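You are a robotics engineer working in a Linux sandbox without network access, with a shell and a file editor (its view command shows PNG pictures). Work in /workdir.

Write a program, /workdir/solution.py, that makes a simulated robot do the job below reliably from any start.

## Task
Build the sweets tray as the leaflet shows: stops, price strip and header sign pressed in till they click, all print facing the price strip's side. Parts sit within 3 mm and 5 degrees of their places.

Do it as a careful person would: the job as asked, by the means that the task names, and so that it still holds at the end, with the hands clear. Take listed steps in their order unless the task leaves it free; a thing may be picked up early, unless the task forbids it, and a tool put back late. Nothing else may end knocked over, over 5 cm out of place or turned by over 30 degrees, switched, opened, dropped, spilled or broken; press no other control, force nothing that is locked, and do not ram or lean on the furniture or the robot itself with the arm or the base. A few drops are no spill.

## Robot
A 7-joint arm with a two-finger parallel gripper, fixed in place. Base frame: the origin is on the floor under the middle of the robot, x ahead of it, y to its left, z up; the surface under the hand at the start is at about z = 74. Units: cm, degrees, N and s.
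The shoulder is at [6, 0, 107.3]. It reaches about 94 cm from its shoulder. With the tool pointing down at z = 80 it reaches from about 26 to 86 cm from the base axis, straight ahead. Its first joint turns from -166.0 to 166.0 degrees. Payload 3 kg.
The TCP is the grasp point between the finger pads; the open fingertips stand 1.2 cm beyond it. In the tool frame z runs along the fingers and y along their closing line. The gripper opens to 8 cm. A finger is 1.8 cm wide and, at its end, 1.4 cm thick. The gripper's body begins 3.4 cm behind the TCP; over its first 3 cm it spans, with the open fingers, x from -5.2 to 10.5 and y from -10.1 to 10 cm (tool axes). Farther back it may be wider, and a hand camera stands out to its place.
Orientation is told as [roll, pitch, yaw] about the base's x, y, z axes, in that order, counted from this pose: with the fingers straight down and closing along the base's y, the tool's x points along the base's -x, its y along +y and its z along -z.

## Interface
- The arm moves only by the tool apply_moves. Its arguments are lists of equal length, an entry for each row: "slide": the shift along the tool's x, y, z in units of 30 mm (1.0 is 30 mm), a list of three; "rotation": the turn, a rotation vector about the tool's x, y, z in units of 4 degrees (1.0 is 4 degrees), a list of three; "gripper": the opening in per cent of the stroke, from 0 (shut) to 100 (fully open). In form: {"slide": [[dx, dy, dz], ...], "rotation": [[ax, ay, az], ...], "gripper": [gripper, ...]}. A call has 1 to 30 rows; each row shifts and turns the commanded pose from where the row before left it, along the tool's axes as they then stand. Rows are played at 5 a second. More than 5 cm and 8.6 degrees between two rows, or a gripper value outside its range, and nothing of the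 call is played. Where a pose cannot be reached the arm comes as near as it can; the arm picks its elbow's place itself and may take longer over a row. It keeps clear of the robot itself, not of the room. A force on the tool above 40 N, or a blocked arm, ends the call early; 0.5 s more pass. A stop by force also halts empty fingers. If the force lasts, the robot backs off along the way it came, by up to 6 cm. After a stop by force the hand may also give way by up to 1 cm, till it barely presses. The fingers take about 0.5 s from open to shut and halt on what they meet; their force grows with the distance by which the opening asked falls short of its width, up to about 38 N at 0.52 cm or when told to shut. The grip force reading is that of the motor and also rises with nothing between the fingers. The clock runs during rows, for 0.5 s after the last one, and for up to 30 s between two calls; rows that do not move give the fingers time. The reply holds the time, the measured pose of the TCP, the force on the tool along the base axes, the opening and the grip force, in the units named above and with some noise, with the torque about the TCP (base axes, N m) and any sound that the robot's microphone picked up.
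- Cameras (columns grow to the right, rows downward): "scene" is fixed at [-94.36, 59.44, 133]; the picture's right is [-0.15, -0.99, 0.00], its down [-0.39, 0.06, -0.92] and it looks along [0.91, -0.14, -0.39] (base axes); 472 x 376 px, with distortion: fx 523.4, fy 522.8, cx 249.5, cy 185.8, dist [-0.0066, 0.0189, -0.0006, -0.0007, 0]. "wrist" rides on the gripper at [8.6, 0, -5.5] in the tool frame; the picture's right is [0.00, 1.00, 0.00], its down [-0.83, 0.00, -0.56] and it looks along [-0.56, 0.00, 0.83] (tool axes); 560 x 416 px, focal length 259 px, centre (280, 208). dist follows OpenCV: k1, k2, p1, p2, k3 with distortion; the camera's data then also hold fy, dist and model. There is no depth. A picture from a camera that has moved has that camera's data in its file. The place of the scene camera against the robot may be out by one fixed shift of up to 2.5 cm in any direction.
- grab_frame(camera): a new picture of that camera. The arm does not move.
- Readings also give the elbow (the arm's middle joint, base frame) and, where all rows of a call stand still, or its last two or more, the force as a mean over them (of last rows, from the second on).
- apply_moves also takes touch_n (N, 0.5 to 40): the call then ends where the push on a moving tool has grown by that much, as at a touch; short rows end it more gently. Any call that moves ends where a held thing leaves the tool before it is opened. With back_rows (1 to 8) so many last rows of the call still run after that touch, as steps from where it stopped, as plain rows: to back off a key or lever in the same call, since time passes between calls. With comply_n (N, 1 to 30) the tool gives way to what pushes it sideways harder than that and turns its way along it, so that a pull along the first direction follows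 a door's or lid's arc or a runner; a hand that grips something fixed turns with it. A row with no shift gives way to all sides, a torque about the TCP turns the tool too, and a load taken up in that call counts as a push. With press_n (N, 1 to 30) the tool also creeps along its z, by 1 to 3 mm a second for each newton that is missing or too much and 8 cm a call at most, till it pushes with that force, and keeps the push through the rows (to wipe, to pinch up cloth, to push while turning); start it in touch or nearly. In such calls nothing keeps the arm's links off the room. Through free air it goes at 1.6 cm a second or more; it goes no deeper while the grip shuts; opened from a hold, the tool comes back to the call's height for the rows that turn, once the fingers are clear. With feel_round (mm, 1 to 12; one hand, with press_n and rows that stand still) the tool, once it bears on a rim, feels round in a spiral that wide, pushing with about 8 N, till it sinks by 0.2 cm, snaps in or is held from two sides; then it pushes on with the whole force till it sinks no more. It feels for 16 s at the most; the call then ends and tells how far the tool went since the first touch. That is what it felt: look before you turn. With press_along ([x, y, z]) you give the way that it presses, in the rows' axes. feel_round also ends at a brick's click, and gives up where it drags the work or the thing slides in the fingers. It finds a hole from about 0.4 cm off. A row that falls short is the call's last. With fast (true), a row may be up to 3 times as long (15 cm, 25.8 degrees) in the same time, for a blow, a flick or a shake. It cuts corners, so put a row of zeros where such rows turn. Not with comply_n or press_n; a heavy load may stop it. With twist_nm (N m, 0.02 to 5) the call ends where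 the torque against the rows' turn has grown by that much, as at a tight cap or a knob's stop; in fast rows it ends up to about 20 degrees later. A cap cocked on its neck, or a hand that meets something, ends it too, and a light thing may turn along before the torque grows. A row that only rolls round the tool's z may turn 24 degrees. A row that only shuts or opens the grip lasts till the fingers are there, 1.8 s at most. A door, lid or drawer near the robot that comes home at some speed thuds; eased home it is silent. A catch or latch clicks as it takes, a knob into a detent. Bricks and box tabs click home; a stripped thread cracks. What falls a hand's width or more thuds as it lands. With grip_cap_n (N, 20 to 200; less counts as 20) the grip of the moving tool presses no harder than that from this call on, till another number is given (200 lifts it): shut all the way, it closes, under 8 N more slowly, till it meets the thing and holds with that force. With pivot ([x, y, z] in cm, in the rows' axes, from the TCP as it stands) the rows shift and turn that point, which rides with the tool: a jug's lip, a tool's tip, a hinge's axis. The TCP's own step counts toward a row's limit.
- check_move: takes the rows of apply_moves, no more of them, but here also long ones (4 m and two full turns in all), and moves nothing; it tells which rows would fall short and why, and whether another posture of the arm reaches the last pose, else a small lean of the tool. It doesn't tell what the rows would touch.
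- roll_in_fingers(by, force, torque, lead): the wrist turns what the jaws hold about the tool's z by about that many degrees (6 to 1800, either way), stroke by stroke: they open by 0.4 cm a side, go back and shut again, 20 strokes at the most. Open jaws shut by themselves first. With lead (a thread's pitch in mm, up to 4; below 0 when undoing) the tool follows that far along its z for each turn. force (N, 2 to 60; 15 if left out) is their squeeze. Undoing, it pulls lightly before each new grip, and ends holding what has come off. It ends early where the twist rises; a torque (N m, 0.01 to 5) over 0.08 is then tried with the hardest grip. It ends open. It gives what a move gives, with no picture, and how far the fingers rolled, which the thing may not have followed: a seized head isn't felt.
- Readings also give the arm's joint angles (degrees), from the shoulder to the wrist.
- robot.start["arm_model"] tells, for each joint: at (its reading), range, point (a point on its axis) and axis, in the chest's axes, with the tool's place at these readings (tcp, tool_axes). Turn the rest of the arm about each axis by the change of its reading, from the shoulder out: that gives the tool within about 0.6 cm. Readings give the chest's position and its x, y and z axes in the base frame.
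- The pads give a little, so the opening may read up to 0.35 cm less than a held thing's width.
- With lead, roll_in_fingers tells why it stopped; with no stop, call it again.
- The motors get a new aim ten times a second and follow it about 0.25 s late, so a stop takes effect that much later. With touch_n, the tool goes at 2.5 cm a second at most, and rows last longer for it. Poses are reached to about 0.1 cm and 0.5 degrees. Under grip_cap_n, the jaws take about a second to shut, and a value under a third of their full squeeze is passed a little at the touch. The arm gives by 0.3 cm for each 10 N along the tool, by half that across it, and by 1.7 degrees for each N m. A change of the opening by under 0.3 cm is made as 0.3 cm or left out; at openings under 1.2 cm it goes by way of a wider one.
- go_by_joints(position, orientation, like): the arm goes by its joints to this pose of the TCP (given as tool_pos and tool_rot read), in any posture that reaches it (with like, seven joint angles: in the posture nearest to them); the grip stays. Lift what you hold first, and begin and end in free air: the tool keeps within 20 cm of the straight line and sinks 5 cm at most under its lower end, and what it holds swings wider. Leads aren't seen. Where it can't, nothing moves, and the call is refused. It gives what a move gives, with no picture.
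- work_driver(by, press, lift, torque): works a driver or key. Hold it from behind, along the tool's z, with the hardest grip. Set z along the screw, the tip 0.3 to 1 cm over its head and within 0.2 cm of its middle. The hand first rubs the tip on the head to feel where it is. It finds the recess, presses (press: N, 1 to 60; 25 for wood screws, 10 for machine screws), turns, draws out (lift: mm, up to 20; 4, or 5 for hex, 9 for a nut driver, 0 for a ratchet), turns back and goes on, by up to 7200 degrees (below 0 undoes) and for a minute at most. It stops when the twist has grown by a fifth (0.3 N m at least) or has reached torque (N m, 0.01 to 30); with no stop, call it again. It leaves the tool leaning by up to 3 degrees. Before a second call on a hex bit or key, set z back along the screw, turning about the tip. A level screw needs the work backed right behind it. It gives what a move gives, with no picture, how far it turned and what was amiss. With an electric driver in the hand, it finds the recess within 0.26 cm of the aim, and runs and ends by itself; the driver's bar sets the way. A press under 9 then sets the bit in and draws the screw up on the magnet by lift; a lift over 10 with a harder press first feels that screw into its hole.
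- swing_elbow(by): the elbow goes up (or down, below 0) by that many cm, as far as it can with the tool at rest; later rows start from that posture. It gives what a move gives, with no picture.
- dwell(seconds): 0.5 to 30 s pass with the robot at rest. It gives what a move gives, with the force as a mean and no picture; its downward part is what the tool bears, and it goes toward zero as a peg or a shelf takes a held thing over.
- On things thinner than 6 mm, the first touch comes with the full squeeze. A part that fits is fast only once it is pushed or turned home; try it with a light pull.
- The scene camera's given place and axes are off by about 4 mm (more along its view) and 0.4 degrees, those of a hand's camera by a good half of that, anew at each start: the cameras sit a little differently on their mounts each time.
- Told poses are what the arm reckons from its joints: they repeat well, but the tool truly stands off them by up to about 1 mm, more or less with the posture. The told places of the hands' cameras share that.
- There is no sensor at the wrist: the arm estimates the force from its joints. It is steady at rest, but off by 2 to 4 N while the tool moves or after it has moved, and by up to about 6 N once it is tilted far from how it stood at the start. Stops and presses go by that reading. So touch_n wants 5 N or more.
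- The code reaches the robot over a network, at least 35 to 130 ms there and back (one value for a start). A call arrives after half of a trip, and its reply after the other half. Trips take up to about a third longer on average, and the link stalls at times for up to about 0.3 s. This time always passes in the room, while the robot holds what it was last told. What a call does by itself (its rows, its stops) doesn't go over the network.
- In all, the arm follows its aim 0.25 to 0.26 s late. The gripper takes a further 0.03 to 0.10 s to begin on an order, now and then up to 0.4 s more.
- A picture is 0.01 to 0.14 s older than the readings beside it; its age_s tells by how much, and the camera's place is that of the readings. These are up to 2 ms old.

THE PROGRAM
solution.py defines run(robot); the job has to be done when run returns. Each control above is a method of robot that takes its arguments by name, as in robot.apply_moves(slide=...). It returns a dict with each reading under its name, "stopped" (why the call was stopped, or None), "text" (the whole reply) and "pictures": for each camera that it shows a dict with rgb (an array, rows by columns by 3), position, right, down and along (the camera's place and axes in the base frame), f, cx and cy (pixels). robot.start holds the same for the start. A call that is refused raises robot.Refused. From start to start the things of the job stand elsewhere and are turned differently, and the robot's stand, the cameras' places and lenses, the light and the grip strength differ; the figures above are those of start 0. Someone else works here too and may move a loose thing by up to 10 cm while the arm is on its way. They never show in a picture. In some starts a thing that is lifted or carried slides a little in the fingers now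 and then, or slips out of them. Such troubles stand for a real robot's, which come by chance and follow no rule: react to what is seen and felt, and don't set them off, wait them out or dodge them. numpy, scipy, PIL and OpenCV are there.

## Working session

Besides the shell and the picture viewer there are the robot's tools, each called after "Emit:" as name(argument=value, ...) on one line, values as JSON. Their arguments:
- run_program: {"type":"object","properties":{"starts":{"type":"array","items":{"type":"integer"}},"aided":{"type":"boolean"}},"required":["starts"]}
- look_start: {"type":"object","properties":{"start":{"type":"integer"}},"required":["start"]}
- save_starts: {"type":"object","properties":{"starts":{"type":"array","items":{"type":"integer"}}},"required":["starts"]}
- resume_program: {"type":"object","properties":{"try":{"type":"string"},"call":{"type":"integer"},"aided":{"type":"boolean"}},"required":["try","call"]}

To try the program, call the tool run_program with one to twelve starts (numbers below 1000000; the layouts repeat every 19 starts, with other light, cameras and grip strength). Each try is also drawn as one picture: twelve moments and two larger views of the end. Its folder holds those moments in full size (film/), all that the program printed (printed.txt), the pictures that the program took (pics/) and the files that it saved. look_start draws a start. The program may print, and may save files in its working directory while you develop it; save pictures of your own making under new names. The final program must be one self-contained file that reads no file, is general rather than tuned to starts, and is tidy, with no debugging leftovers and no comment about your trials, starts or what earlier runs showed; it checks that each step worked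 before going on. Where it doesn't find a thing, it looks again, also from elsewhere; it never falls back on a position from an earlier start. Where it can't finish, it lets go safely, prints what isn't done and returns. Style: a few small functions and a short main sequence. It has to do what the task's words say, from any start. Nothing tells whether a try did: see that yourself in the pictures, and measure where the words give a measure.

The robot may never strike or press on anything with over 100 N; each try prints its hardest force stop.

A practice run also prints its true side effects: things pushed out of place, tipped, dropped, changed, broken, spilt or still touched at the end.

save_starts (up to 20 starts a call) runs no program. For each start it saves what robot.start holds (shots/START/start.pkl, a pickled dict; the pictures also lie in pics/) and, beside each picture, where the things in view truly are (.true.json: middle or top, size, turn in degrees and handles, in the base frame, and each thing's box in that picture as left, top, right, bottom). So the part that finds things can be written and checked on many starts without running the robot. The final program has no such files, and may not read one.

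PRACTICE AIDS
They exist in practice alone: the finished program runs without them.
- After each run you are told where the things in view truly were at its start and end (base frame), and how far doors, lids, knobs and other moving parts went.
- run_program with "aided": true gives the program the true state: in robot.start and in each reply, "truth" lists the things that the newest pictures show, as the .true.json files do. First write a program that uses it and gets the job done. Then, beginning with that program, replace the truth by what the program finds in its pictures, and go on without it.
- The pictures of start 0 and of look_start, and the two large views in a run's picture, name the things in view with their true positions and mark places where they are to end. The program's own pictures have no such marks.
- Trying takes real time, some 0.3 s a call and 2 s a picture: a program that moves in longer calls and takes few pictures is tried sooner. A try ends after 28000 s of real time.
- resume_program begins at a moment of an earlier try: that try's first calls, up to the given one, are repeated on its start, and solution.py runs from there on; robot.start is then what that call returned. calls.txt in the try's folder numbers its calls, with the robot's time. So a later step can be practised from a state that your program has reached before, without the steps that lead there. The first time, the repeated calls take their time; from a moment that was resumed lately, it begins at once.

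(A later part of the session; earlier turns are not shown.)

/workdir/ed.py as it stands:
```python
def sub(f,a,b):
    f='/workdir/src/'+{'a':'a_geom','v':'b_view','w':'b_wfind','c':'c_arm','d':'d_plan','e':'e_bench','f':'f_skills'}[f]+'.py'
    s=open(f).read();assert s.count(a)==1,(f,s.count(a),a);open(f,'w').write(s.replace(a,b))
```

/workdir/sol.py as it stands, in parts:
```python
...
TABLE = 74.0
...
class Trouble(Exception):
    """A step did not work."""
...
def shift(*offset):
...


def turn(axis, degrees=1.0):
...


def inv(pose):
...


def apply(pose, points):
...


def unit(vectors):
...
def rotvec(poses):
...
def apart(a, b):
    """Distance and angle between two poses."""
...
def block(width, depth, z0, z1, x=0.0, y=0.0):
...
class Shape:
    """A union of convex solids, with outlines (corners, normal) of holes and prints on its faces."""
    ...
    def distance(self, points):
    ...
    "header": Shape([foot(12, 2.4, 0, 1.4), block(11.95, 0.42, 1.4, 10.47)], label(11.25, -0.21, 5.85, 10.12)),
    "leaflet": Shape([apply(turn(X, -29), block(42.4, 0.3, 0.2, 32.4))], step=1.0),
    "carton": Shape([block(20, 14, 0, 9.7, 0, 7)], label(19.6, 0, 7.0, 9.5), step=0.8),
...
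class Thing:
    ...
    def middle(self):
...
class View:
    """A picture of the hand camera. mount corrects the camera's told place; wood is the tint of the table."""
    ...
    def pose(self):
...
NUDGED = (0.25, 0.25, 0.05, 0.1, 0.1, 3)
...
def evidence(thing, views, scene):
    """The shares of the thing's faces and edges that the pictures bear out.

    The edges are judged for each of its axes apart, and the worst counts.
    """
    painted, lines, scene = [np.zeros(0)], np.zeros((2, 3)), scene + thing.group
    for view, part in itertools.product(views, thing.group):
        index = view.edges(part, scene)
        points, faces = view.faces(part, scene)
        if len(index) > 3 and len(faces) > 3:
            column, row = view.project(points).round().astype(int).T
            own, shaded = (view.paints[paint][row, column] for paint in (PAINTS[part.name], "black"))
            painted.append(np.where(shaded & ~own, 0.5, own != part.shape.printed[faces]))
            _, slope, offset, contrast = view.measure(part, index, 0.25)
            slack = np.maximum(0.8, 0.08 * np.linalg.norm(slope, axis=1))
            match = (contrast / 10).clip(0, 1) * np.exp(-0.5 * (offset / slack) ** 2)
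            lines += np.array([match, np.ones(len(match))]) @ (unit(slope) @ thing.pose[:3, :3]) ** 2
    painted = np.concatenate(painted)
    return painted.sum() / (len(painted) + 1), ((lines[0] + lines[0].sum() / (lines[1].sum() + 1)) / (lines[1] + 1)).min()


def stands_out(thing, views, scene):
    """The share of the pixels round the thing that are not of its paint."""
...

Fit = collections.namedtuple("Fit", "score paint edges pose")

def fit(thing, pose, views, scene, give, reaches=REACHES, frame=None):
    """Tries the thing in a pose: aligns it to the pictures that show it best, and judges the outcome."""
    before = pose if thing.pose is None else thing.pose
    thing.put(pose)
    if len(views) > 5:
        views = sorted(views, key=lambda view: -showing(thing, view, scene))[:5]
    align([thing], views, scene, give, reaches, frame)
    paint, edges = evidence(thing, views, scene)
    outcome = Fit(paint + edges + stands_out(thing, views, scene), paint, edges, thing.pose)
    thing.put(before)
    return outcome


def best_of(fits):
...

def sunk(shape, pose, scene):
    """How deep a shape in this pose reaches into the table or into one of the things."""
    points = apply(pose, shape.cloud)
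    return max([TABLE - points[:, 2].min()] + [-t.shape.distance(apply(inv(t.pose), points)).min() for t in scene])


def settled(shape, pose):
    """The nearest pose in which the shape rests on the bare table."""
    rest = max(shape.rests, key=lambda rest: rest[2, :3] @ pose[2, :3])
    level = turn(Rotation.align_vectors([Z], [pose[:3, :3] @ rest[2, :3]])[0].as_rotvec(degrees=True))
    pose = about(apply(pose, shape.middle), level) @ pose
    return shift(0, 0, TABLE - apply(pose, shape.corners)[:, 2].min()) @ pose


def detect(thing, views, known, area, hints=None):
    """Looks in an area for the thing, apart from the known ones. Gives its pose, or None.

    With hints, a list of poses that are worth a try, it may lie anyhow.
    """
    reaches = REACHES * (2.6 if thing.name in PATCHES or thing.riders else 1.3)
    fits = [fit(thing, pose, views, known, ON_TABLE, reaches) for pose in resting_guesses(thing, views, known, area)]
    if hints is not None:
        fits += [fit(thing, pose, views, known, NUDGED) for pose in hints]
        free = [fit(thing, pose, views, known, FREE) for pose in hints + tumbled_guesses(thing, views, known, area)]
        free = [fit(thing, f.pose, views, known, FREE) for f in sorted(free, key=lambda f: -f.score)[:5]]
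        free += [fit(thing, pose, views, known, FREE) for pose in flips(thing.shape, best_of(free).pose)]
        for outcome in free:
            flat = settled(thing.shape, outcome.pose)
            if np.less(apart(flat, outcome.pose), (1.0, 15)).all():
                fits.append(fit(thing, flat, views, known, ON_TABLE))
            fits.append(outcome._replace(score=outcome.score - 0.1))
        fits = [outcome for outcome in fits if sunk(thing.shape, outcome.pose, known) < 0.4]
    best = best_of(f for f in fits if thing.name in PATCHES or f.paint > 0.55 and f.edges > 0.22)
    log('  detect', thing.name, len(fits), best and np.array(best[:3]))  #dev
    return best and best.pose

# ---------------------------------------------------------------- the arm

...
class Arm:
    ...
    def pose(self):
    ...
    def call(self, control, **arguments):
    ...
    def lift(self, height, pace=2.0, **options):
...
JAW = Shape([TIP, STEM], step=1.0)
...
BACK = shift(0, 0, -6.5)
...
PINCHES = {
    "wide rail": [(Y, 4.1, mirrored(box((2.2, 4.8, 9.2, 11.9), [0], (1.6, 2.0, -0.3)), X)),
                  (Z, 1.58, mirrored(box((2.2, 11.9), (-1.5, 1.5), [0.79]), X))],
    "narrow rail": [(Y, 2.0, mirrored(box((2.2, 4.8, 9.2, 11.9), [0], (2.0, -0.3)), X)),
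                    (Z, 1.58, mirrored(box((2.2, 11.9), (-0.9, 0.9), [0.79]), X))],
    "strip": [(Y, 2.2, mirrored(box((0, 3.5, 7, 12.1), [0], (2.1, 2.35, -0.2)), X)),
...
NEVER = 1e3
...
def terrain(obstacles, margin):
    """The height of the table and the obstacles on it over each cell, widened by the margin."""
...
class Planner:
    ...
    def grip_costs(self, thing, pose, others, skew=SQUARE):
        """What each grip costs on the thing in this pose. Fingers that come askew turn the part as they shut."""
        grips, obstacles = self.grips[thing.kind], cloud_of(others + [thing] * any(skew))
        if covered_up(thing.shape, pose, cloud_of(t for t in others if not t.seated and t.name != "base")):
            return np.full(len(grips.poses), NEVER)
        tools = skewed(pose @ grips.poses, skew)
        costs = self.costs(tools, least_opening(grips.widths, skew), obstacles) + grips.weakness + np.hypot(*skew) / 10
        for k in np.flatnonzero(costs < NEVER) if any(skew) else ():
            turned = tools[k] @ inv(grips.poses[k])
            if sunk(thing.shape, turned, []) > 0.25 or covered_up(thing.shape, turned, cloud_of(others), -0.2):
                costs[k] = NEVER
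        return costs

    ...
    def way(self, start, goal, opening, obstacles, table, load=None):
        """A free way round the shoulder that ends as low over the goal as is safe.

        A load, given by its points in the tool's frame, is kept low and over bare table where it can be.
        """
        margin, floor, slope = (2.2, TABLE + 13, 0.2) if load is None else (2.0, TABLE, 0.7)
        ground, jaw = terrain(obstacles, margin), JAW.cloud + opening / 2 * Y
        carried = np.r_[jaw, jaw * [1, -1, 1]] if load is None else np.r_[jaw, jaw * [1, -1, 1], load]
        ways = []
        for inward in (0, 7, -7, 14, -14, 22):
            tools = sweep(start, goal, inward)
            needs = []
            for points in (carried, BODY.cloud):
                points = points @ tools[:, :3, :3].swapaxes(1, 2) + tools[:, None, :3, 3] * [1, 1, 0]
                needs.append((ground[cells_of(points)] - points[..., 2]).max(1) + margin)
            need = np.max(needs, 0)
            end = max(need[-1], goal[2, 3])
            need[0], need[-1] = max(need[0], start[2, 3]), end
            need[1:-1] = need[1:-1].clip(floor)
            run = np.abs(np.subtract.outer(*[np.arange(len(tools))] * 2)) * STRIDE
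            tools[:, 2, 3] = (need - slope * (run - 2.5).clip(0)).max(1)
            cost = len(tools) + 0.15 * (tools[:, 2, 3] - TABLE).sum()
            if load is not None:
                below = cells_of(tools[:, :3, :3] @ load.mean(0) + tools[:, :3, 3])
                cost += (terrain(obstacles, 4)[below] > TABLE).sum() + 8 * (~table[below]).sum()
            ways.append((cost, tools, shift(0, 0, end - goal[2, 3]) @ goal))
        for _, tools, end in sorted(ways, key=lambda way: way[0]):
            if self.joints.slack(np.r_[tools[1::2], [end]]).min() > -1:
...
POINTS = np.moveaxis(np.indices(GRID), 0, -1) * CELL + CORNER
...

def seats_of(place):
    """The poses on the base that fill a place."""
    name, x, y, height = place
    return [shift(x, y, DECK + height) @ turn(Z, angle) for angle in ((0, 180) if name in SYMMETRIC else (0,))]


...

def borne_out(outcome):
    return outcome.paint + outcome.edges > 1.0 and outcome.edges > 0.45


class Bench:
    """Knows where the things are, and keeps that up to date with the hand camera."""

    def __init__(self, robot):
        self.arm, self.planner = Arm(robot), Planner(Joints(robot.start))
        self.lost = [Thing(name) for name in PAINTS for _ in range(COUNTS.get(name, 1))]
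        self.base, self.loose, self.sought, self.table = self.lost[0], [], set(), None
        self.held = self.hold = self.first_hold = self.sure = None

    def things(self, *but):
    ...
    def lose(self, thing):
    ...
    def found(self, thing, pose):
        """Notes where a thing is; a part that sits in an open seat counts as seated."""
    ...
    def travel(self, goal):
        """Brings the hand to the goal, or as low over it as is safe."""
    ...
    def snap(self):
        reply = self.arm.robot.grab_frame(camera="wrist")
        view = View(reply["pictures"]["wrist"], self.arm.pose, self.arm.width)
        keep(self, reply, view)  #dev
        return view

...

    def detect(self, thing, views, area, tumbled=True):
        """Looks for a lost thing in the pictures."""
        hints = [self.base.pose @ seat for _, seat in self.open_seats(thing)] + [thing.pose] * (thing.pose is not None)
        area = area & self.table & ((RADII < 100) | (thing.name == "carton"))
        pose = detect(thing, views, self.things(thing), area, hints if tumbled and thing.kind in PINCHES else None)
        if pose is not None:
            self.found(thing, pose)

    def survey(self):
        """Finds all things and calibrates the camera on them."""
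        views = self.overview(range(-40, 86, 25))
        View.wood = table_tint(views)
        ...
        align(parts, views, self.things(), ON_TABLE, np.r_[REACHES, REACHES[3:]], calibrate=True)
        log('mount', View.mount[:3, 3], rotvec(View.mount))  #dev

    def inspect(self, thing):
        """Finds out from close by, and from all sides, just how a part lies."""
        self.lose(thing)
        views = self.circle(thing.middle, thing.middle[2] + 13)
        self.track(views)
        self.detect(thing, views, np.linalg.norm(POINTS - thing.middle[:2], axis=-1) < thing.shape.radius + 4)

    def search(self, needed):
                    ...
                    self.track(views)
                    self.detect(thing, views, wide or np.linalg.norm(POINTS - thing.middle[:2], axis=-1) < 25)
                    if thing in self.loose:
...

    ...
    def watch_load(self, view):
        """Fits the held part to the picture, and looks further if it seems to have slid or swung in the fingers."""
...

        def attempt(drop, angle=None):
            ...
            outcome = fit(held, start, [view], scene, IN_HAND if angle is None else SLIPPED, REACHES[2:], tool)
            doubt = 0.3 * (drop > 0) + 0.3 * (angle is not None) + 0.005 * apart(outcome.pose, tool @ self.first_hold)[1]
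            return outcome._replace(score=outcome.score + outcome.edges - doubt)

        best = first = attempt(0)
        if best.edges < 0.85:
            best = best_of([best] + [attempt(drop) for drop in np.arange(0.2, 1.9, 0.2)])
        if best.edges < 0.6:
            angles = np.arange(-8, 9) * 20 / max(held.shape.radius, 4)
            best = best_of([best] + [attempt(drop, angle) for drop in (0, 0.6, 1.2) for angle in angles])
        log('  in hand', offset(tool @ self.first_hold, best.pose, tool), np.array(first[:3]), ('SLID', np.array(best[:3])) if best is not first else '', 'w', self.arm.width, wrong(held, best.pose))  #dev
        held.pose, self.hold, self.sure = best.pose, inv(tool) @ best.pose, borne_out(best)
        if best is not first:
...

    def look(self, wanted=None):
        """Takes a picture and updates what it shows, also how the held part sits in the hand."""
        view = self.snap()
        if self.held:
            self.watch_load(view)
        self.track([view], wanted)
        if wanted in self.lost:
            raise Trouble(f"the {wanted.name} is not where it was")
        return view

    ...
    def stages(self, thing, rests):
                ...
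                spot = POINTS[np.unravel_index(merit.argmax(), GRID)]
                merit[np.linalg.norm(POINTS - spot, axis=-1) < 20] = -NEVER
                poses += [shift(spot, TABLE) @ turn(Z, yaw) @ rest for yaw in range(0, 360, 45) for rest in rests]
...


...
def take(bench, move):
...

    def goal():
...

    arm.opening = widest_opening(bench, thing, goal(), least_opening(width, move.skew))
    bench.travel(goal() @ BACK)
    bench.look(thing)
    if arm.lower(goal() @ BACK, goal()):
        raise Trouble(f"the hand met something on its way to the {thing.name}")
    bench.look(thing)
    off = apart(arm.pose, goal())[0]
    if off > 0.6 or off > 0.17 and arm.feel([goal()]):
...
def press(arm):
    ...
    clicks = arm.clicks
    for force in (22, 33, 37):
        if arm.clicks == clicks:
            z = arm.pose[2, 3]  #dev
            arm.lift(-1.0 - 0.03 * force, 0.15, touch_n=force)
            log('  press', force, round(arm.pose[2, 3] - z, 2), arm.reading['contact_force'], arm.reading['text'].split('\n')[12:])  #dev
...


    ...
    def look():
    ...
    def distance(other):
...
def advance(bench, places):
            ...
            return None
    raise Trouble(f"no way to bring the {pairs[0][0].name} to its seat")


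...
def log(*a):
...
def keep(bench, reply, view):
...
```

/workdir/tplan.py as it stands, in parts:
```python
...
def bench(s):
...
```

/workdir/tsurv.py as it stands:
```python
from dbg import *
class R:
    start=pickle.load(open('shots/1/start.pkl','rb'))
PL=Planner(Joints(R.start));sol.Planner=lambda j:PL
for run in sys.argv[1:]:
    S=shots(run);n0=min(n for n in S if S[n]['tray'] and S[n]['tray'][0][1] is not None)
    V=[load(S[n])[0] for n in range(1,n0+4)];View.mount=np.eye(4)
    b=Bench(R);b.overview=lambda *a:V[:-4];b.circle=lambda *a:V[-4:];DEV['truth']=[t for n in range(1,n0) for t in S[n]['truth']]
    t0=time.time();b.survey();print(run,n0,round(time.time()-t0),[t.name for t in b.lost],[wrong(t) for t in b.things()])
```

```bash
cd /workdir && python - <<'EOF'
from ed import sub
sub('a','''"leaflet": Shape([apply(turn(X, -29), block(42.4, 0.3, 0.2, 32.4))], step=1.0),''','''"leaflet": Shape([apply(turn(X, -29), block(42.4, 0.3, 0.2, 32.4)), block(42.2, 18.6, 0, 0.3, 0, 9.5)], step=1.0),''')
sub('w','''    """The shares of the thing's faces and edges that the pictures bear out.

    The edges are judged for each of its axes apart, and the worst counts.
    """
    painted, lines, scene = [np.zeros(0)], np.zeros((2, 3)), scene + thing.group
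''','''    """The shares of the thing's faces and edges that the pictures bear out, and of the edges that match to a pixel.

    For the second share the edges are judged for each of the thing's axes apart, and the worst counts.
    """
    painted, exact, lines, scene = [[0]], [[0]], np.zeros((2, 3)), scene + thing.group
''')
sub('w','''            match = (contrast / 10).clip(0, 1) * np.exp(-0.5 * (offset / slack) ** 2)
            lines += np.array([match, np.ones(len(match))]) @ (unit(slope) @ thing.pose[:3, :3]) ** 2
    painted = np.concatenate(painted)
    return painted.sum() / (len(painted) + 1), ((lines[0] + lines[0].sum() / (lines[1].sum() + 1)) / (lines[1] + 1)).min()
''','''            match, close = ((contrast / 10).clip(0, 1) * np.exp(-0.5 * (offset / width) ** 2) for width in (slack, 0.9))
            lines += np.array([match, np.ones(len(match))]) @ (unit(slope) @ thing.pose[:3, :3]) ** 2
            exact.append(close)
    by_axis = (lines[0] + lines[0].sum() / (lines[1].sum() + 1)) / (lines[1] + 1)
    return np.concatenate(painted).mean(), by_axis.min(), np.concatenate(exact).mean()
''')
sub('w','''"score paint edges pose")''','''"score paint edges exact pose")''')
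sub('w','''    paint, edges = evidence(thing, views, scene)
    outcome = Fit(paint + edges + stands_out(thing, views, scene), paint, edges, thing.pose)
''','''    paint, edges, exact = evidence(thing, views, scene)
    outcome = Fit(paint + edges + stands_out(thing, views, scene), paint, edges, exact, thing.pose)
''')
sub('w','''def sunk(shape, pose, scene):
    """How deep a shape in this pose reaches into the table or into one of the things."""
    points = apply(pose, shape.cloud)
    return max([TABLE - points[:, 2].min()] + [-t.shape.distance(apply(inv(t.pose), points)).min() for t in scene])
''','''def borne_out(outcome):
    return outcome.paint + outcome.edges > 1.0 and outcome.edges > 0.45


def gap_to(things, shape, pose):
    """How far a shape in this pose stays from the things (below zero: it reaches into one)."""
    return min([t.shape.distance(apply(inv(t.pose) @ pose, shape.cloud)).min() for t in things], default=99)


def gap_to_table(shape, pose):
    return apply(pose, shape.corners)[:, 2].min() - TABLE
''')
sub('w','''    return shift(0, 0, TABLE - apply(pose, shape.corners)[:, 2].min()) @ pose
''','''    return shift(0, 0, -gap_to_table(shape, pose)) @ pose
''')
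sub('w','''Gives its pose, or None.''','''Gives its best fit, or None.''')
sub('w','''            fits.append(outcome._replace(score=outcome.score - 0.1))
        fits = [outcome for outcome in fits if sunk(thing.shape, outcome.pose, known) < 0.4]
''','''            if gap_to(known, thing.shape, outcome.pose) < 0.6 and gap_to_table(thing.shape, outcome.pose) > -0.4:
                fits.append(outcome._replace(score=outcome.score - 0.1))
        fits = [outcome for outcome in fits if gap_to(known, thing.shape, outcome.pose) > -0.4]
''')
sub('w','''    return best and best.pose
''','''    return best

''')
sub('d','''sunk(thing.shape, turned, []) > 0.25''','''gap_to_table(thing.shape, turned) < -0.25''')
sub('d','''        margin, floor, slope = (2.2, TABLE + 13, 0.2) if load is None else (2.0, TABLE, 0.7)
        ground, jaw = terrain(obstacles, margin), JAW.cloud + opening / 2 * Y
        carried = np.r_[jaw, jaw * [1, -1, 1]] if load is None else np.r_[jaw, jaw * [1, -1, 1], load]
''','''        margin, floor, slope = (2.2, TABLE + 13, 0.2) if load is None else (2.0, TABLE, 0.7)
        ground, jaw = terrain(obstacles, margin), JAW.cloud + opening / 2 * Y
        carried = np.r_[jaw, jaw * [1, -1, 1]] if load is None else np.r_[jaw, jaw * [1, -1, 1], load]
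''')
sub('d','''            need[1:-1] = need[1:-1].clip(floor)
''','''            need[1:-1] = need[1:-1].clip(floor) + sag
''')
sub('d','''        margin, floor, slope = (2.2, TABLE + 13, 0.2) if load is None else (2.0, TABLE, 0.7)
''','''        margin, floor, slope, sag = (2.2, TABLE + 13, 0.2, 0) if load is None else (2.0, TABLE, 0.7, 1.2)
''')
sub('e','''def borne_out(outcome):
    return outcome.paint + outcome.edges > 1.0 and outcome.edges > 0.45


''','')
sub('e','''        reply = self.arm.robot.grab_frame(camera="wrist")
        view = View(reply["pictures"]["wrist"], self.arm.pose, self.arm.width)
        keep(self, reply, view)  #dev
''','''        self.arm.call("grab_frame", camera="wrist")
        view = View(self.arm.reading["pictures"]["wrist"], self.arm.pose, self.arm.width)
        keep(self, self.arm.reading, view)  #dev
''')
sub('e','''    def detect(self, thing, views, area, tumbled=True):
''','''    def detect(self, thing, views, area, tumbled=True, strict=False):
''')
sub('e','''        pose = detect(thing, views, self.things(thing), area, hints if tumbled and thing.kind in PINCHES else None)
        if pose is not None:
            self.found(thing, pose)
''','''        best = detect(thing, views, self.things(thing), area, hints if tumbled and thing.kind in PINCHES else None)
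        if best and (borne_out(best) or not strict):
            self.found(thing, best.pose)
''')
sub('e','''        """Finds all things and calibrates the camera on them."""''','''        """Finds the things and calibrates the camera on them. Parts that are still in doubt then count as lost."""''')
sub('e','''        log('mount', View.mount[:3, 3], rotvec(View.mount))  #dev
''','''        log('mount', View.mount[:3, 3], rotvec(View.mount))  #dev
        for thing in parts:
            if not borne_out(fit(thing, thing.pose, views, self.things(thing), NUDGED)):
                self.lose(thing)
''')
sub('e','''        self.detect(thing, views, np.linalg.norm(POINTS - thing.middle[:2], axis=-1) < thing.shape.radius + 4)
''','''        self.detect(thing, views, within(thing.shape.radius + 4, thing.middle), strict=True)
''')
sub('e','''wide or np.linalg.norm(POINTS - thing.middle[:2], axis=-1) < 25)''','''wide or within(25, thing.middle))''')
sub('e','''def seats_of(place):''','''def within(radius, point):
    """A mask of the cells round a point."""
    return np.linalg.norm(POINTS - point[:2], axis=-1) < radius


def seats_of(place):''')
sub('e','''merit[np.linalg.norm(POINTS - spot, axis=-1) < 20] = -NEVER''','''merit[within(20, spot)] = -NEVER''')
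sub('e','''            doubt = 0.3 * (drop > 0) + 0.3 * (angle is not None) + 0.005 * apart(outcome.pose, tool @ self.first_hold)[1]
            return outcome._replace(score=outcome.score + outcome.edges - doubt)

        best = first = attempt(0)
        if best.edges < 0.85:
            best = best_of([best] + [attempt(drop) for drop in np.arange(0.2, 1.9, 0.2)])
        if best.edges < 0.6:
''','''            doubt = 0.05 * (drop > 0) if angle is None else 0.17
            return outcome._replace(score=outcome.exact + outcome.score / 8 - doubt)

        best = first = attempt(0)
        if best.score < 1.1:
            best = best_of([best] + [attempt(drop) for drop in np.arange(0.2, 3, 0.2)])
        if best.score < 0.9:
''')
sub('e','''np.array(first[:3]), ('SLID', np.array(best[:3]))''','''np.array(first[:4]), ('SLID', np.array(best[:4]))''')
sub('e','''inv(tool) @ best.pose, borne_out(best)''','''inv(tool) @ best.pose, best.score > 0.62''')
sub('e','''        view = self.snap()
        if self.held:
            self.watch_load(view)
''','''        view = self.snap()
        if self.held and self.arm.width < 0.1:
            raise Trouble(f"the {self.held.name} slipped out")
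        if self.held:
            self.watch_load(view)
''')
sub('f','''    bench.travel(goal() @ BACK)
    bench.look(thing)
    if arm.lower''','''    bench.travel(goal() @ BACK)
    missing = len(bench.lost)
    bench.look(thing)
    if len(bench.lost) > missing:
        raise Trouble(f"the {bench.lost[-1].name} is not where it was")
    if arm.lower''')
sub('f','''    for force in (22, 33, 37):''','''    for force in (22, 29, 36):''')
sub('f','''arm.lift(-1.0 - 0.03 * force, 0.15, touch_n=force)''','''arm.lift(-1.0 - 0.03 * force, 0.1, touch_n=force)''')
sub('f','''    raise Trouble(f"no way to bring the {pairs[0][0].name} to its seat")''','''    bench.lose(pairs[0][0])
    raise Trouble(f"no way to bring the {pairs[0][0].name} to its seat")''')
EOF
export OMP_NUM_THREADS=1 OPENBLAS_NUM_THREADS=1; sed -i 's/d=shots(f.011_start{s}.)\[17\]/d=shots(f"011_start{s}")[17]/' tplan.py; python dv.py; (python t9.py s 017_start{6,11,32,1,2} > o1.txt 2>&1 &); python tsurv.py 017_start{17,32,3,6,26,11,33,1,5,10,2,8} 2>&1 | grep -E "LOST|^017|Error|line " | cut -c1-200; cat o1.txt | cut -c1-250
```

```text
[    0 p0] LOST divider
017_start17 13 20 ['divider'] ['err [-0.2  0.1  0.2] tilt 0/0', '', '', '', 'err [-0.2  0.   0. ] tilt 0/0', 'err [-0.1  0.   0. ] tilt 0/0', 'err [-0.1  0.   0. ] tilt 0/0', 'err [-0.1  0.1  0. ] til
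017_start32 13 20 [] ['err [-0.1 -0.1  0.2] tilt 0/0', '', '', '', 'err [-0.1  0.   0. ] tilt 0/0', 'err [-0.1 -0.1  0. ] tilt 0/0', 'err [-0.1 -0.1  0. ] tilt 0/0', 'err [-0.1 -0.1  0. ] tilt 0/0', '
017_start3 13 21 [] ['err [ 0.  -0.1  0.2] tilt 0/0', '', '', '', 'err [0. 0. 0.] tilt 0/0', 'err [-0.1 -0.1  0. ] tilt 0/0', 'err [0. 0. 0.] tilt 0/0', 'err [0. 0. 0.] tilt 0/0', 'err [-0.1 -0.1  0. 
017_start6 13 19 [] ['err [-0.1  0.   0.2] tilt 0/0', '', '', 'err [-0.1  0.   0. ] tilt 0/0', 'err [-0.1  0.   0. ] tilt 0/0', 'err [-0.1  0.   0. ] tilt 0/0', 'err [-0.1  0.   0. ] tilt 0/0', 'err [
017_start26 13 18 [] ['err [0.1 0.  0.2] tilt 0/0', '', '', '', 'err [0.1 0.  0. ] tilt 0/0', 'err [0.1 0.  0. ] tilt 0/0', 'err [0.1 0.  0. ] tilt 0/0', 'err [0.1 0.  0. ] tilt 0/0', 'err [0.1 0.  0.
017_start11 13 19 [] ['err [ 0.  -0.1  0.2] tilt 0/0', '', '', '', 'err [-0.1  0.   0. ] tilt 0/0', 'err [0. 0. 0.] tilt 0/0', 'err [0. 0. 0.] tilt 0/0', 'err [ 0.  -0.1  0. ] tilt 0/0', 'err [ 0.  -0
017_start33 13 18 [] ['err [ 0.1 -0.1  0.2] tilt 0/0', '', '', '', 'err [0.1 0.  0. ] tilt 0/0', 'err [ 0.  -0.1  0. ] tilt 0/0', 'err [0.1 0.  0. ] tilt 0/0', 'err [ 0.1 -0.1  0. ] tilt 0/0', 'err [ 
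017_start1 13 18 ['blue tag'] ['err [ 0.  -0.1  0.2] tilt 0/0', '', '', '', 'err [0. 0. 0.] tilt 0/0', 'err [0. 0. 0.] tilt 0/0', 'err [ 0.  -0.1  0. ] tilt 0/0', 'err [ 0.  -0.1  0. ] tilt 0/0', 'err
017_start5 13 18 [] ['err [-0.1  0.   0.2] tilt 0/0', '', '', '', 'err [-0.1  0.   0. ] tilt 0/0', 'err [-0.1  0.   0. ] tilt 0/0', 'err [0. 0. 0.] tilt 0/0', 'err [-0.1  0.   0. ] tilt 0/0', 'err [0.
017_start10 13 16 [] ['err [0.1 0.  0.2] tilt 0/0', '', '', '', 'err [0.1 0.  0. ] tilt 0/0', 'err [0.1 0.  0. ] tilt 0/0', 'err [ 0.1 -0.1  0. ] tilt 0/0', 'err [0.1 0.  0. ] tilt 0/0', 'err [0.1 0. 
017_start2 13 17 [] ['err [-0.1  0.1  0.2] tilt 0/0', '', '', '', 'err [0. 0. 0.] tilt 0/0', 'err [-0.1  0.   0. ] tilt 0/0', 'err [-0.1  0.   0. ] tilt 0/0', 'err [0. 0. 0.] tilt 0/0', 'err [-0.1  0.
017_start8 13 17 [] ['err [0.1 0.  0.2] tilt 0/0', '', '', '', 'err [0.1 0.  0. ] tilt 0/0', 'err [0.1 0.  0. ] tilt 0/0', 'err [0.1 0.  0. ] tilt 0/0', 'err [0.1 0.  0. ] tilt 0/0', 'err [0.1 0.1 0. 
017_start6 29 pusher SLID [-0.02  0.06  0.4  -0.02 -0.31 -0.06] True err [-0.1 -0.1  0. ] tilt 0/0 0.3
017_start11 46 divider SLID [  0.26   0.01  -0.35  -0.12 -14.34   0.06] True err [0.1 0.  0.1] tilt 14/13 1.3
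017_start11 65 stop SLID [-0.15 -0.04  0.16  0.13  2.22  0.02] True err [0.1 0.  0. ] tilt 100/101 0.1
017_start11 95 stop SLID [-0.19  0.03  0.23 -0.21 12.65  0.09] True err [0. 0. 0.] tilt 13/12 0.6
017_start1 90 stop SLID [ 0.08 -0.06 -0.04  0.02  6.4   0.04] True err [0.  0.1 0.1] tilt 7/6 0.6
017_start1 99 stop SLID [-0.05  0.02 -0.03 -0.05  3.16  0.04] True err [0.  0.1 0. ] tilt 95/95 0.6
017_start2 34 pusher SLID [-0.02  0.01  1.15  0.   -0.07  0.11] True err [0. 0. 0.] tilt 0/0 0.3
017_start2 44 divider SLID [ 0.01 -0.01  2.59 -0.54 -0.07 -0.13] True err [0.  0.  0.1] tilt 0/1 0.3
017_start2 97 stop SLID [ -0.12   0.    -0.26  -0.   -30.41   0.  ] False err [-4.5  0.   3.8] tilt 31/97 0.5
{np.float64(1.2): [np.float64(0.0), np.float64(0.2), np.float64(0.0), np.float64(0.0), np.float64(-0.1), np.float64(0.2), np.float64(0.0), np.float64(0.2), np.float64(0.2), np.float64(0.0)], np.float64(0.8): [np.float64(-0.0), np.float64(0.0), np.flo
```

```bash
cd /workdir && ls && wc -l src/*.py && cat src/a_geom.py src/b_view.py
```

```text
build.py
crop.py
dbg.py
det.pkl
dev_probe.py
dev_survey.py
dv.py
ed.py
f.sh
fit.pkl
fit0.py
fit1.py
fitlc.py
geo0.py
h1.err
h1.pkl
h2.pkl
hooks.py
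lay.py
lib0.py
mont.py
o1.txt
old
ov.py
pics
rect.py
runs
shots
sol.py
solution.py
src
st.py
start0
stats.py
t1.py
t10.py
t11.py
t11a.txt
t11b.txt
t12.py
t13.py
t14.py
t15.py
t2.py
t3.py
t4.py
t5.py
t6.py
t7.py
t8.py
t9.py
tdet.py
tfind.py
tplan.py
track.txt
truthfit.pkl
tsurv.py
two.py
v
x_drag.py
x_drag2.py
x_settle.py
  245 src/a_geom.py
  172 src/b_view.py
  292 src/b_wfind.py
  178 src/c_arm.py
  219 src/d_plan.py
  242 src/e_bench.py
  347 src/f_skills.py
 1695 total
"""Builds the sweets tray: finds each part with the hand camera, plans a grip and sets it in.

Lengths are in cm and angles in degrees. A pose is a 4 x 4 matrix. A part's own frame has its
origin under its middle, z up and, once it is on the tray, -y towards the price strip.
"""
import collections
import functools
import itertools

import cv2
import numpy as np
from scipy.spatial import ConvexHull
from scipy.spatial.transform import Rotation

TABLE = 74.0
X, Y, Z = np.eye(3)


class Trouble(Exception):
    """A step did not work."""


# ---------------------------------------------------------------- poses and convex solids

def shift(*offset):
    pose = np.eye(4)
    pose[:3, 3] = np.hstack(offset)
    return pose


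def turn(axis, degrees=1.0):
    pose = np.eye(4)
    pose[:3, :3] = Rotation.from_rotvec(np.multiply(axis, degrees), degrees=True).as_matrix()
    return pose


def inv(pose):
    return np.linalg.inv(pose)


def apply(pose, points):
    return points @ pose[:3, :3].T + pose[:3, 3]


def unit(vectors):
    return vectors / (np.linalg.norm(vectors, axis=-1, keepdims=True) + 1e-12)


def rotvec(poses):
    return Rotation.from_matrix(poses[..., :3, :3]).as_rotvec(degrees=True)


def about(point, motion):
    """The motion with its origin moved to a point."""
    return shift(point) @ motion @ shift(-point)


def apart(a, b):
    """Distance and angle between two poses."""
    return np.linalg.norm(a[:3, 3] - b[:3, 3]), np.linalg.norm(rotvec(inv(a) @ b))


def box(xs, ys, zs):
    return np.array(list(itertools.product(xs, ys, zs)), float)


def block(width, depth, z0, z1, x=0.0, y=0.0):
    return box((x - width / 2, x + width / 2), (y - depth / 2, y + depth / 2), (z0, z1))


def foot(width, depth, z0, z1, chamfer=0.22):
    """A block whose lower edges are chamfered."""
    return np.r_[block(width, depth, z0 + chamfer, z1),
                 block(width - 2 * chamfer, depth - 2 * chamfer, z0, z0)[::2]]


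def panel(width, thickness, z0, z1, radius):
    """An upright plate with rounded top corners."""
    arc = [(width / 2 - radius * (1 - np.cos(a)), z1 - radius * (1 - np.sin(a)))
           for a in np.radians([0, 30, 60, 90])]
    return np.array([[side * x, face * thickness / 2, z] for x, z in arc + [(width / 2, z0)]
                     for side in (-1, 1) for face in (-1, 1)])


def disc(radius, x, y, z, corners=10):
    angle = np.arange(corners) * 2 * np.pi / corners
    return np.c_[x + radius * np.cos(angle), y + radius * np.sin(angle), np.full(corners, z)]


def planes_of(corners):
    planes = ConvexHull(corners).equations
    return planes[np.unique(planes.round(4) + 0.0, axis=0, return_index=True)[1]]


def outside(planes, points):
    """How far each point lies outside a convex solid (below zero: inside)."""
    return (points @ planes[:, :3].T + planes[:, 3]).max(-1)


def edges_of(corners, planes):
    """The edges of a convex solid, each with its ends and the normals of its two faces."""
    on = np.abs(corners @ planes[:, :3].T + planes[:, 3]) < 1e-5
    for i, j in itertools.combinations(range(len(planes)), 2):
        shared = corners[on[:, i] & on[:, j]]
        if len(shared) > 1:
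            along = shared @ np.cross(planes[i, :3], planes[j, :3])
            yield shared[along.argmin()], shared[along.argmax()], planes[i, :3], planes[j, :3]


def spread(a, b, step):
    count = max(1, round(np.linalg.norm(b - a) / step))
    return a + (b - a) * ((np.arange(count) + 0.5) / count)[:, None]


def skin_of(corners, step):
    """Points all over a convex solid's faces, and their normals."""
    hull, random = ConvexHull(corners), np.random.default_rng(0)
    triangles = corners[hull.simplices]
    areas = np.linalg.norm(np.cross(*(triangles[:, 1:] - triangles[:, :1]).swapaxes(0, 1)), axis=1) / 2
    count = int(areas.sum() / step ** 2) + 1
    which = np.searchsorted(areas.cumsum(), (np.arange(count) + 0.5) / count * areas.sum())
    weights = random.dirichlet([1, 1, 1], count)
    return np.einsum("nk,nkd->nd", weights, triangles[which]), hull.equations[which, :3]


class Shape:
    """A union of convex solids, with outlines (corners, normal) of holes and prints on its faces."""

    def __init__(self, solids, outlines=(), step=0.35):
        self.solids, self.corners = solids, np.concatenate(solids)
        self.planes = [planes_of(solid) for solid in solids]
        self.low, self.high = self.corners.min(0), self.corners.max(0)
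        self.middle, self.radius = (self.low + self.high) / 2, np.linalg.norm(self.high - self.low) / 2
        lines = [edge for solid, planes in zip(solids, self.planes) for edge in edges_of(solid, planes)]
        lines += [(a, b, normal, normal) for corners, normal in outlines
                  for a, b in zip(corners, np.roll(corners, 1, 0))]
        self.edges = self.bare_edges(np.array([(point, unit(b - a), m, n) for a, b, m, n in lines
                                               for point in spread(a, b, step)]))
        skin, normals = map(np.concatenate, zip(*[skin_of(solid, step * 1.3) for solid in solids]))
        bare = self.distance(skin + 0.02 * normals) > 0
        self.skin, self.normals = skin[bare], normals[bare]
        self.cloud = np.r_[self.corners, self.edges[:, 0], self.skin[::3]]
        self.printed = np.zeros(len(self.skin), bool)
        for corners, _ in outlines:
            self.printed |= ((self.skin > corners.min(0) - 0.01) & (self.skin < corners.max(0) + 0.01)).all(1)

    def bare_edges(self, edges):
        """Leaves out the edge samples along which two solids join flush."""
        point, _, m, n = edges.swapaxes(0, 1)
        cosine = (m * n).sum(1, keepdims=True)
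        probes = (0.02 * m - 0.03 * (n - cosine * m), 0.02 * n - 0.03 * (m - cosine * n), 0.02 * (m + n))
        return edges[np.all([self.distance(point + probe) > 1e-6 for probe in probes], 0)]

    def distance(self, points):
        return np.min([outside(planes, points) for planes in self.planes], 0)

    def rests(self):
        """The poses in which it can stand or lie on z = 0, upright first."""
        hulls = [ConvexHull(solid) for solid in self.solids]
        centre = np.average([hull.points.mean(0) for hull in hulls], 0, [hull.volume for hull in hulls])
        planes, poses = planes_of(self.corners), []
        for plane in planes[np.argsort(planes[:, 2])]:
            pose = np.eye(4)
            pose[:3, :3] = Rotation.align_vectors([-Z], [plane[:3]])[0].as_matrix()
            pose = shift(0, 0, -plane[3]) @ pose
            corners, above = apply(pose, self.corners), apply(pose, centre)
            stand = ConvexHull(corners[corners[:, 2] < 1e-3, :2]).equations
            if -(stand @ np.r_[above[:2], 1]).max() > 0.035 * above[2]:
                poses.append(shift(-apply(pose, self.middle)[:2], 0) @ pose)
        return poses

    def entry(self, eye, rays, limit=np.inf):
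        """After how many lengths of each ray from the eye it meets this shape, all in the shape's frame."""
        reach = np.clip(rays @ (self.middle - eye) / (rays * rays).sum(1), 0, limit)
        near = np.linalg.norm(eye + rays * reach[:, None] - self.middle, axis=1) < self.radius
        entry = np.full(len(rays), np.inf)
        for planes in self.planes if near.any() else ():
            slope = planes[:, :3] @ rays[near].T + 1e-12
            cut = -(planes[:, :3] @ eye + planes[:, 3])[:, None] / slope
            first, last = np.where(slope < 0, cut, 0).max(0), np.where(slope > 0, cut, np.inf).min(0)
            entry[near] = np.minimum(entry[near], np.where(first < last, first, np.inf))
        return entry


# ---------------------------------------------------------------- the parts

LANES, WALLS, DECK = (-7.0, 0.0, 7.0), (-10.5, -3.5, 3.5, 10.5), 1.78
PIN_X, STRIP_Y, WIDE_Y, NARROW_Y, LANE_Y, STOP_Y, HEADER_Y = 11.9, -9.6, -6.15, 5.9, 0.4, -7.15, 9.1


def toothed(ys, floor, top, gaps):
    """A length of rail with gaps (middle, width) cut across it."""
    xs = sorted([-12.8, 12.8] + [x + side * width / 2 for x, width in gaps for side in (-1, 1)])
    return [box((-12.8, 12.8), ys, (0, floor))] + [box(xs[i:i + 2], ys, (floor, top))
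                                                   for i in range(0, len(xs), 2)]


def notched(y0, y1):
    return toothed((y0, y1), 0.72, 1.58, [(x, 2.5) for x in LANES] + [(x, 0.7) for x in WALLS])


def slotted(y0, y1, y, width, floor, top):
    walls = [box((-12.8, 12.8), ys, (0, top)) for ys in ((y0, y - 0.65), (y + 0.65, y1))]
    return walls + toothed((y - 0.65, y + 0.65), floor, top, [(x, width) for x in LANES])


def holes(y, top):
    return [(disc(0.35, x, y, z), normal) for x in (-PIN_X, PIN_X) for z, normal in ((top, Z), (0, -Z))]


def label(width, y, z0, z1):
    return [(box((-width / 2, width / 2), [y], (z0, z1))[[0, 1, 3, 2]], -Y)]


def base_shape():
    socket = [block(13.0, 0.45, DECK, DECK + 1.2, 0, HEADER_Y + y) for y in (-1.475, 1.475)]
    socket += [block(0.45, 2.5, DECK, DECK + 1.2, x, HEADER_Y) for x in (-6.275, 6.275)]
    pins = [np.concatenate([disc(r, x, y, DECK + z, 8) for r, z in ((0.3, 0), (0.3, 1.0), (0.13, 1.3))])
            for x in (-PIN_X, PIN_X) for y in (STRIP_Y, WIDE_Y + 1.05, NARROW_Y)]
    return Shape([block(26.94, 21.94, 0.33, DECK - 0.02)] + socket + pins, step=0.5)


def pusher_shape():
    coil = np.concatenate([disc(0.9, 4.36, 2.7, x, 12)[:, [2, 0, 1]] for x in (-0.8, 0.8)])
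    band = box((-0.62, 0.62), (-5.82, 2.7), [1.7])[[0, 1, 3, 2]]
    return Shape([foot(2.2, 8.9, 0, 0.87, 0.11), foot(2.4, 12.8, 0.87, 1.7, 0.15),
                  block(3.94, 0.52, 1.7, 5.76, 0, 3.0), coil], [(band, Z)])


SHAPES = {
    "base": base_shape(),
    "wide rail": Shape(notched(0.05, 2.05) + slotted(-2.05, 0.05, -1.0, 5.1, 0.5, 1.58), holes(1.05, 1.58)),
    "narrow rail": Shape(notched(-1.0, 1.0), holes(0, 1.58)),
    "pusher": pusher_shape(),
    "divider": Shape([foot(2.0, 8.9, 0, 0.8), foot(0.6, 12.8, 0.8, 1.8, 0.2),
                      panel(12.8, 0.3, 1.8, 6.18, 1.1)[:, [1, 0, 2]]]),
    "stop": Shape([foot(5.0, 1.2, 0, 1.4), panel(5.0, 0.33, 1.4, 4.6, 0.76)], step=0.25),
    "strip": Shape(slotted(-1.1, 1.1, 0, 4.7, 0.8, 1.78), holes(0, 1.78)),
    "tag": Shape([foot(4.6, 1.2, 0, 3.6)], label(4.14, -0.6, 0.95, 3.46), step=0.25),
    "header": Shape([foot(12, 2.4, 0, 1.4), block(11.95, 0.42, 1.4, 10.47)], label(11.25, -0.21, 5.85, 10.12)),
    "leaflet": Shape([apply(turn(X, -29), block(42.4, 0.3, 0.2, 32.4)), block(42.2, 18.6, 0, 0.3, 0, 9.5)], step=1.0),
    "carton": Shape([block(20, 14, 0, 9.7, 0, 7)], label(19.6, 0, 7.0, 9.5), step=0.8),
}


# ---------------------------------------------------------------- pictures

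FINGER = Shape([np.r_[box((-1.0, 1.0), (0.0, 1.5), (-0.6, 1.3)), box((-1.2, 1.2), (0.0, 2.8), (-2.0, -3.6))]])


class Thing:
    """A part on the table, in the hand or on the tray. The base carries riders, each in its seat."""

    def __init__(self, name, pose=None):
        self.name, self.kind, self.pose = name, "tag" if name.endswith("tag") else name, pose
        self.shape, self.riders, self.seated, self.clicked = SHAPES[self.kind], {}, None, False
        self.drags = 0

    @property
    def group(self):
        return [self, *self.riders]

    def put(self, pose):
        self.pose = pose
        for rider, seat in self.riders.items():
            rider.pose = pose @ seat

    @property
    def middle(self):
        return apply(self.pose, self.shape.middle)


class View:
    """A picture of the hand camera. mount corrects the camera's told place; wood is the tint of the table."""

    mount, wood = np.eye(4), None

    def __init__(self, picture, tool, opening):
        self.image = cv2.GaussianBlur(picture["rgb"].astype(np.float32), (0, 0), 0.6)
        self.focal, self.centre = picture["f"], np.array([picture["cx"], picture["cy"]]) - 0.5
        self.told = shift(picture["position"])
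        self.told[:3, :3] = Rotation.from_matrix(np.c_[picture["right"], picture["down"], picture["along"]]).as_matrix()
        self.hand = [(FINGER, tool @ turn(Z, angle) @ shift(0, opening / 2, 0)) for angle in (0, 180)]

    @property
    def pose(self):
        return self.told @ self.mount

    def paints(self):
        return sort_paints(self.image, self.wood)

    def project(self, points):
        local = apply(inv(self.pose), points)
        return local[..., :2] / np.maximum(local[..., 2:], 1e-3) * self.focal + self.centre

    def frames(self, pixels, border=4):
        return ((pixels > border) & (pixels < np.array(self.image.shape[1::-1]) - 1 - border)).all(-1)

    def cast(self, rays, things, limit=np.inf):
        """After how many lengths of each ray from the lens it meets a finger or one of the things."""
        return np.min([shape.entry((self.pose[:3, 3] - pose[:3, 3]) @ pose[:3, :3], rays @ pose[:3, :3], limit)
                       for shape, pose in self.hand + [(t.shape, t.pose) for t in things]], 0)

    def sees(self, points, things):
        """Which points lie in the picture and are not hidden."""
        seen = self.frames(self.project(points))
        if seen.any():
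            seen[seen] = self.cast(points[seen] - self.pose[:3, 3], things, 1) > 1
        return seen

    def depth(self, things):
        """The depth of the things and the fingers at every other pixel."""
        pixels = np.dstack(np.indices(self.image.shape[:2])[::-1, ::2, ::2])
        rays = np.dstack([(pixels - self.centre) / self.focal, np.ones(pixels.shape[:2])]) @ self.pose[:3, :3].T
        return self.cast(rays.reshape(-1, 3), things).reshape(rays.shape[:2])

    def covered(self, things, hand=False):
        """A mask of what these things, and perhaps the hand, cover in the picture."""
        mask = np.zeros(self.image.shape[:2], np.uint8)
        for shape, pose in [(t.shape, t.pose) for t in things] + self.hand * hand:
            for solid in shape.solids:
                points = apply(pose, solid)
                depth = apply(inv(self.pose), points)[:, 2:] - 1
                front = depth[:, 0] > 0
                if front.any():
                    a, b, da, db = points[front, None], points[~front], depth[front, None], depth[~front]
                    points = np.r_[points[front], (a + (b - a) * da / (da - db)).reshape(-1, 3)]
                    cv2.fillConvexPoly(mask, cv2.convexHull(self.project(points).round().astype(np.int32)), 1)
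        return cv2.dilate(mask, np.ones((3, 3))) > 0

    def edges(self, thing, scene):
        """Indices of the thing's edge samples that show as lines."""
        point, _, m, n = thing.shape.edges.swapaxes(0, 1)
        ray = apply(inv(thing.pose), self.pose[:3, 3]) - point
        front = np.array([(ray * m).sum(1), (ray * n).sum(1)]) > 0
        cosine = (m * n).sum(1)
        index = np.flatnonzero((front[0] != front[1]) | (front[0] & ((cosine < 0.3) | (cosine > 0.999))))
        return index[self.sees(apply(thing.pose, (point + 0.02 * (m + n))[index]), {thing, *scene})]

    def faces(self, thing, scene):
        """The points of the thing's skin that show, and their indices."""
        skin, normals = thing.shape.skin, thing.shape.normals
        facing = (unit(apply(inv(thing.pose), self.pose[:3, 3]) - skin) * normals).sum(1) > 0.2
        points = apply(thing.pose, (skin + 0.02 * normals)[facing])
        seen = self.sees(points, {thing, *scene})
        return points[seen], np.flatnonzero(facing)[seen]

    def measure(self, thing, index, reach):
        """Looks across edge samples for the nearest line, within reach cm.

        Gives the points, how each moves across its edge in the picture, how far off the line is, and its contrast.
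        """
        points, along = apply(thing.pose, thing.shape.edges[index, 0]), thing.shape.edges[index, 1] @ thing.pose[:3, :3].T
        pixels = self.project(points)
        tangent = unit(self.project(points + 0.01 * along) - pixels)
        across = tangent[:, ::-1] * [-1, 1]
        slope = np.stack([((self.project(points + 0.01 * axis) - pixels) * across).sum(1) for axis in (X, Y, Z)], 1) * 100
        window = np.clip(reach * np.linalg.norm(slope, axis=1, keepdims=True), 1.5, 14)
        steps = np.arange(-np.ceil(window.max()) - 1, np.ceil(window.max()) + 1.1, 0.5)
        profile = sum(sample(self.image, (pixels + k * tangent)[:, None] + steps[:, None] * across[:, None],
                             cv2.INTER_CUBIC) for k in (-1, 0, 1)) / 3
        contrast = np.linalg.norm(profile[:, 2:] - profile[:, :-2], axis=2) / np.sqrt(profile[:, 1:-1].mean(2).clip(0) / 100 + 0.2)
        before, here, after, steps = contrast[:, :-2], contrast[:, 1:-1], contrast[:, 2:], steps[2:-2]
        peaks = here * (here >= after) * (here > before) * (np.abs(steps) <= window)
        best = np.arange(len(points)), (peaks.clip(None, 30) * np.exp(-1.4 * (steps / window) ** 2)).argmax(1)
        fine = (before - after)[best] / np.minimum((before - 2 * here + after)[best], -1e-6) / 4
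        return points, slope, steps[best[1]] + fine.clip(-0.5, 0.5), peaks[best]


def sample(image, pixels, mode=cv2.INTER_LINEAR):
    return cv2.remap(image, pixels.astype(np.float32), None, mode, borderMode=cv2.BORDER_REPLICATE)


# How far a thing may give in a fit: along x, y, z (cm) and about them (degrees).
ON_TABLE = (1, 1, 0.01, 0.05, 0.05, 30)
NUDGED = (0.25, 0.25, 0.05, 0.1, 0.1, 3)
UNTURNED = (0.1, 0.1, 0.05, 0.05, 0.05, 0.01)
IN_HAND = (0.06, 0.04, 0.06, 0.3, 0.7, 0.3)
SLIPPED = (0.3, 0.04, 0.3, 0.3, 2.5, 0.3)
FREE = (0.5, 0.5, 0.5, 10, 10, 10)
ON_MOUNT = (0.5, 0.5, 0.5, 1, 1, 1)
# How far from an edge its line is looked for, round by round (cm).
REACHES = np.array([0.7, 0.5, 0.35, 0.25, 0.2, 0.15])


def align(things, views, scene, give, reaches=REACHES, frame=None, calibrate=False):
    """Moves the things (and, to calibrate, the camera on its mount) till their edges lie on the pictures' lines.

    They give along and about the axes of the frame, or else about their middles.
    """
    frames = [shift(thing.middle) if frame is None else frame for thing in things]
    gives = np.array([give] * len(things) + [ON_MOUNT if calibrate else [1e-6] * 6])
    prior = np.diag(np.c_[gives[:, :3], np.radians(gives[:, 3:])].ravel() ** -2)
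    moved = np.zeros(gives.size)
    for count, reach in enumerate(reaches):
        if count % 3 == 0:
            shown = [(k, part, view, view.edges(part, scene + thing.group))
                     for k, thing in enumerate(things) for part in thing.group for view in views]
        normal, pull = prior.copy(), -prior @ moved
        for k, part, view, index in shown:
            if len(index) > 3:
                points, slope, offset, contrast = view.measure(part, index, reach)
                rows = np.hstack([sign * motion @ axes[:3, :3] for sign, axes in ((1, frames[k]), (-1, view.pose))
                                  for motion in (slope, np.cross(points - axes[:3, 3], slope))])
                scale = np.maximum(0.6, 0.5 * reach * np.linalg.norm(slope, axis=1))
                weights = (contrast / 15).clip(0, 1) ** 2 / (1 + (offset / scale) ** 2) / 4
                columns = np.r_[6 * k:6 * k + 6, -6:0]
                normal[np.ix_(columns, columns)] += (rows.T * weights) @ rows
                pull[columns] += (rows.T * weights) @ offset
        step = np.linalg.solve(normal, pull)
        moved += step
        changes = [shift(change[:3]) @ turn(np.degrees(change[3:])) for change in step.reshape(-1, 6)]
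        for thing, axes, change in zip(things, frames, changes):
            thing.put(axes @ change @ inv(axes) @ thing.pose)
        View.mount = View.mount @ changes[-1]
```

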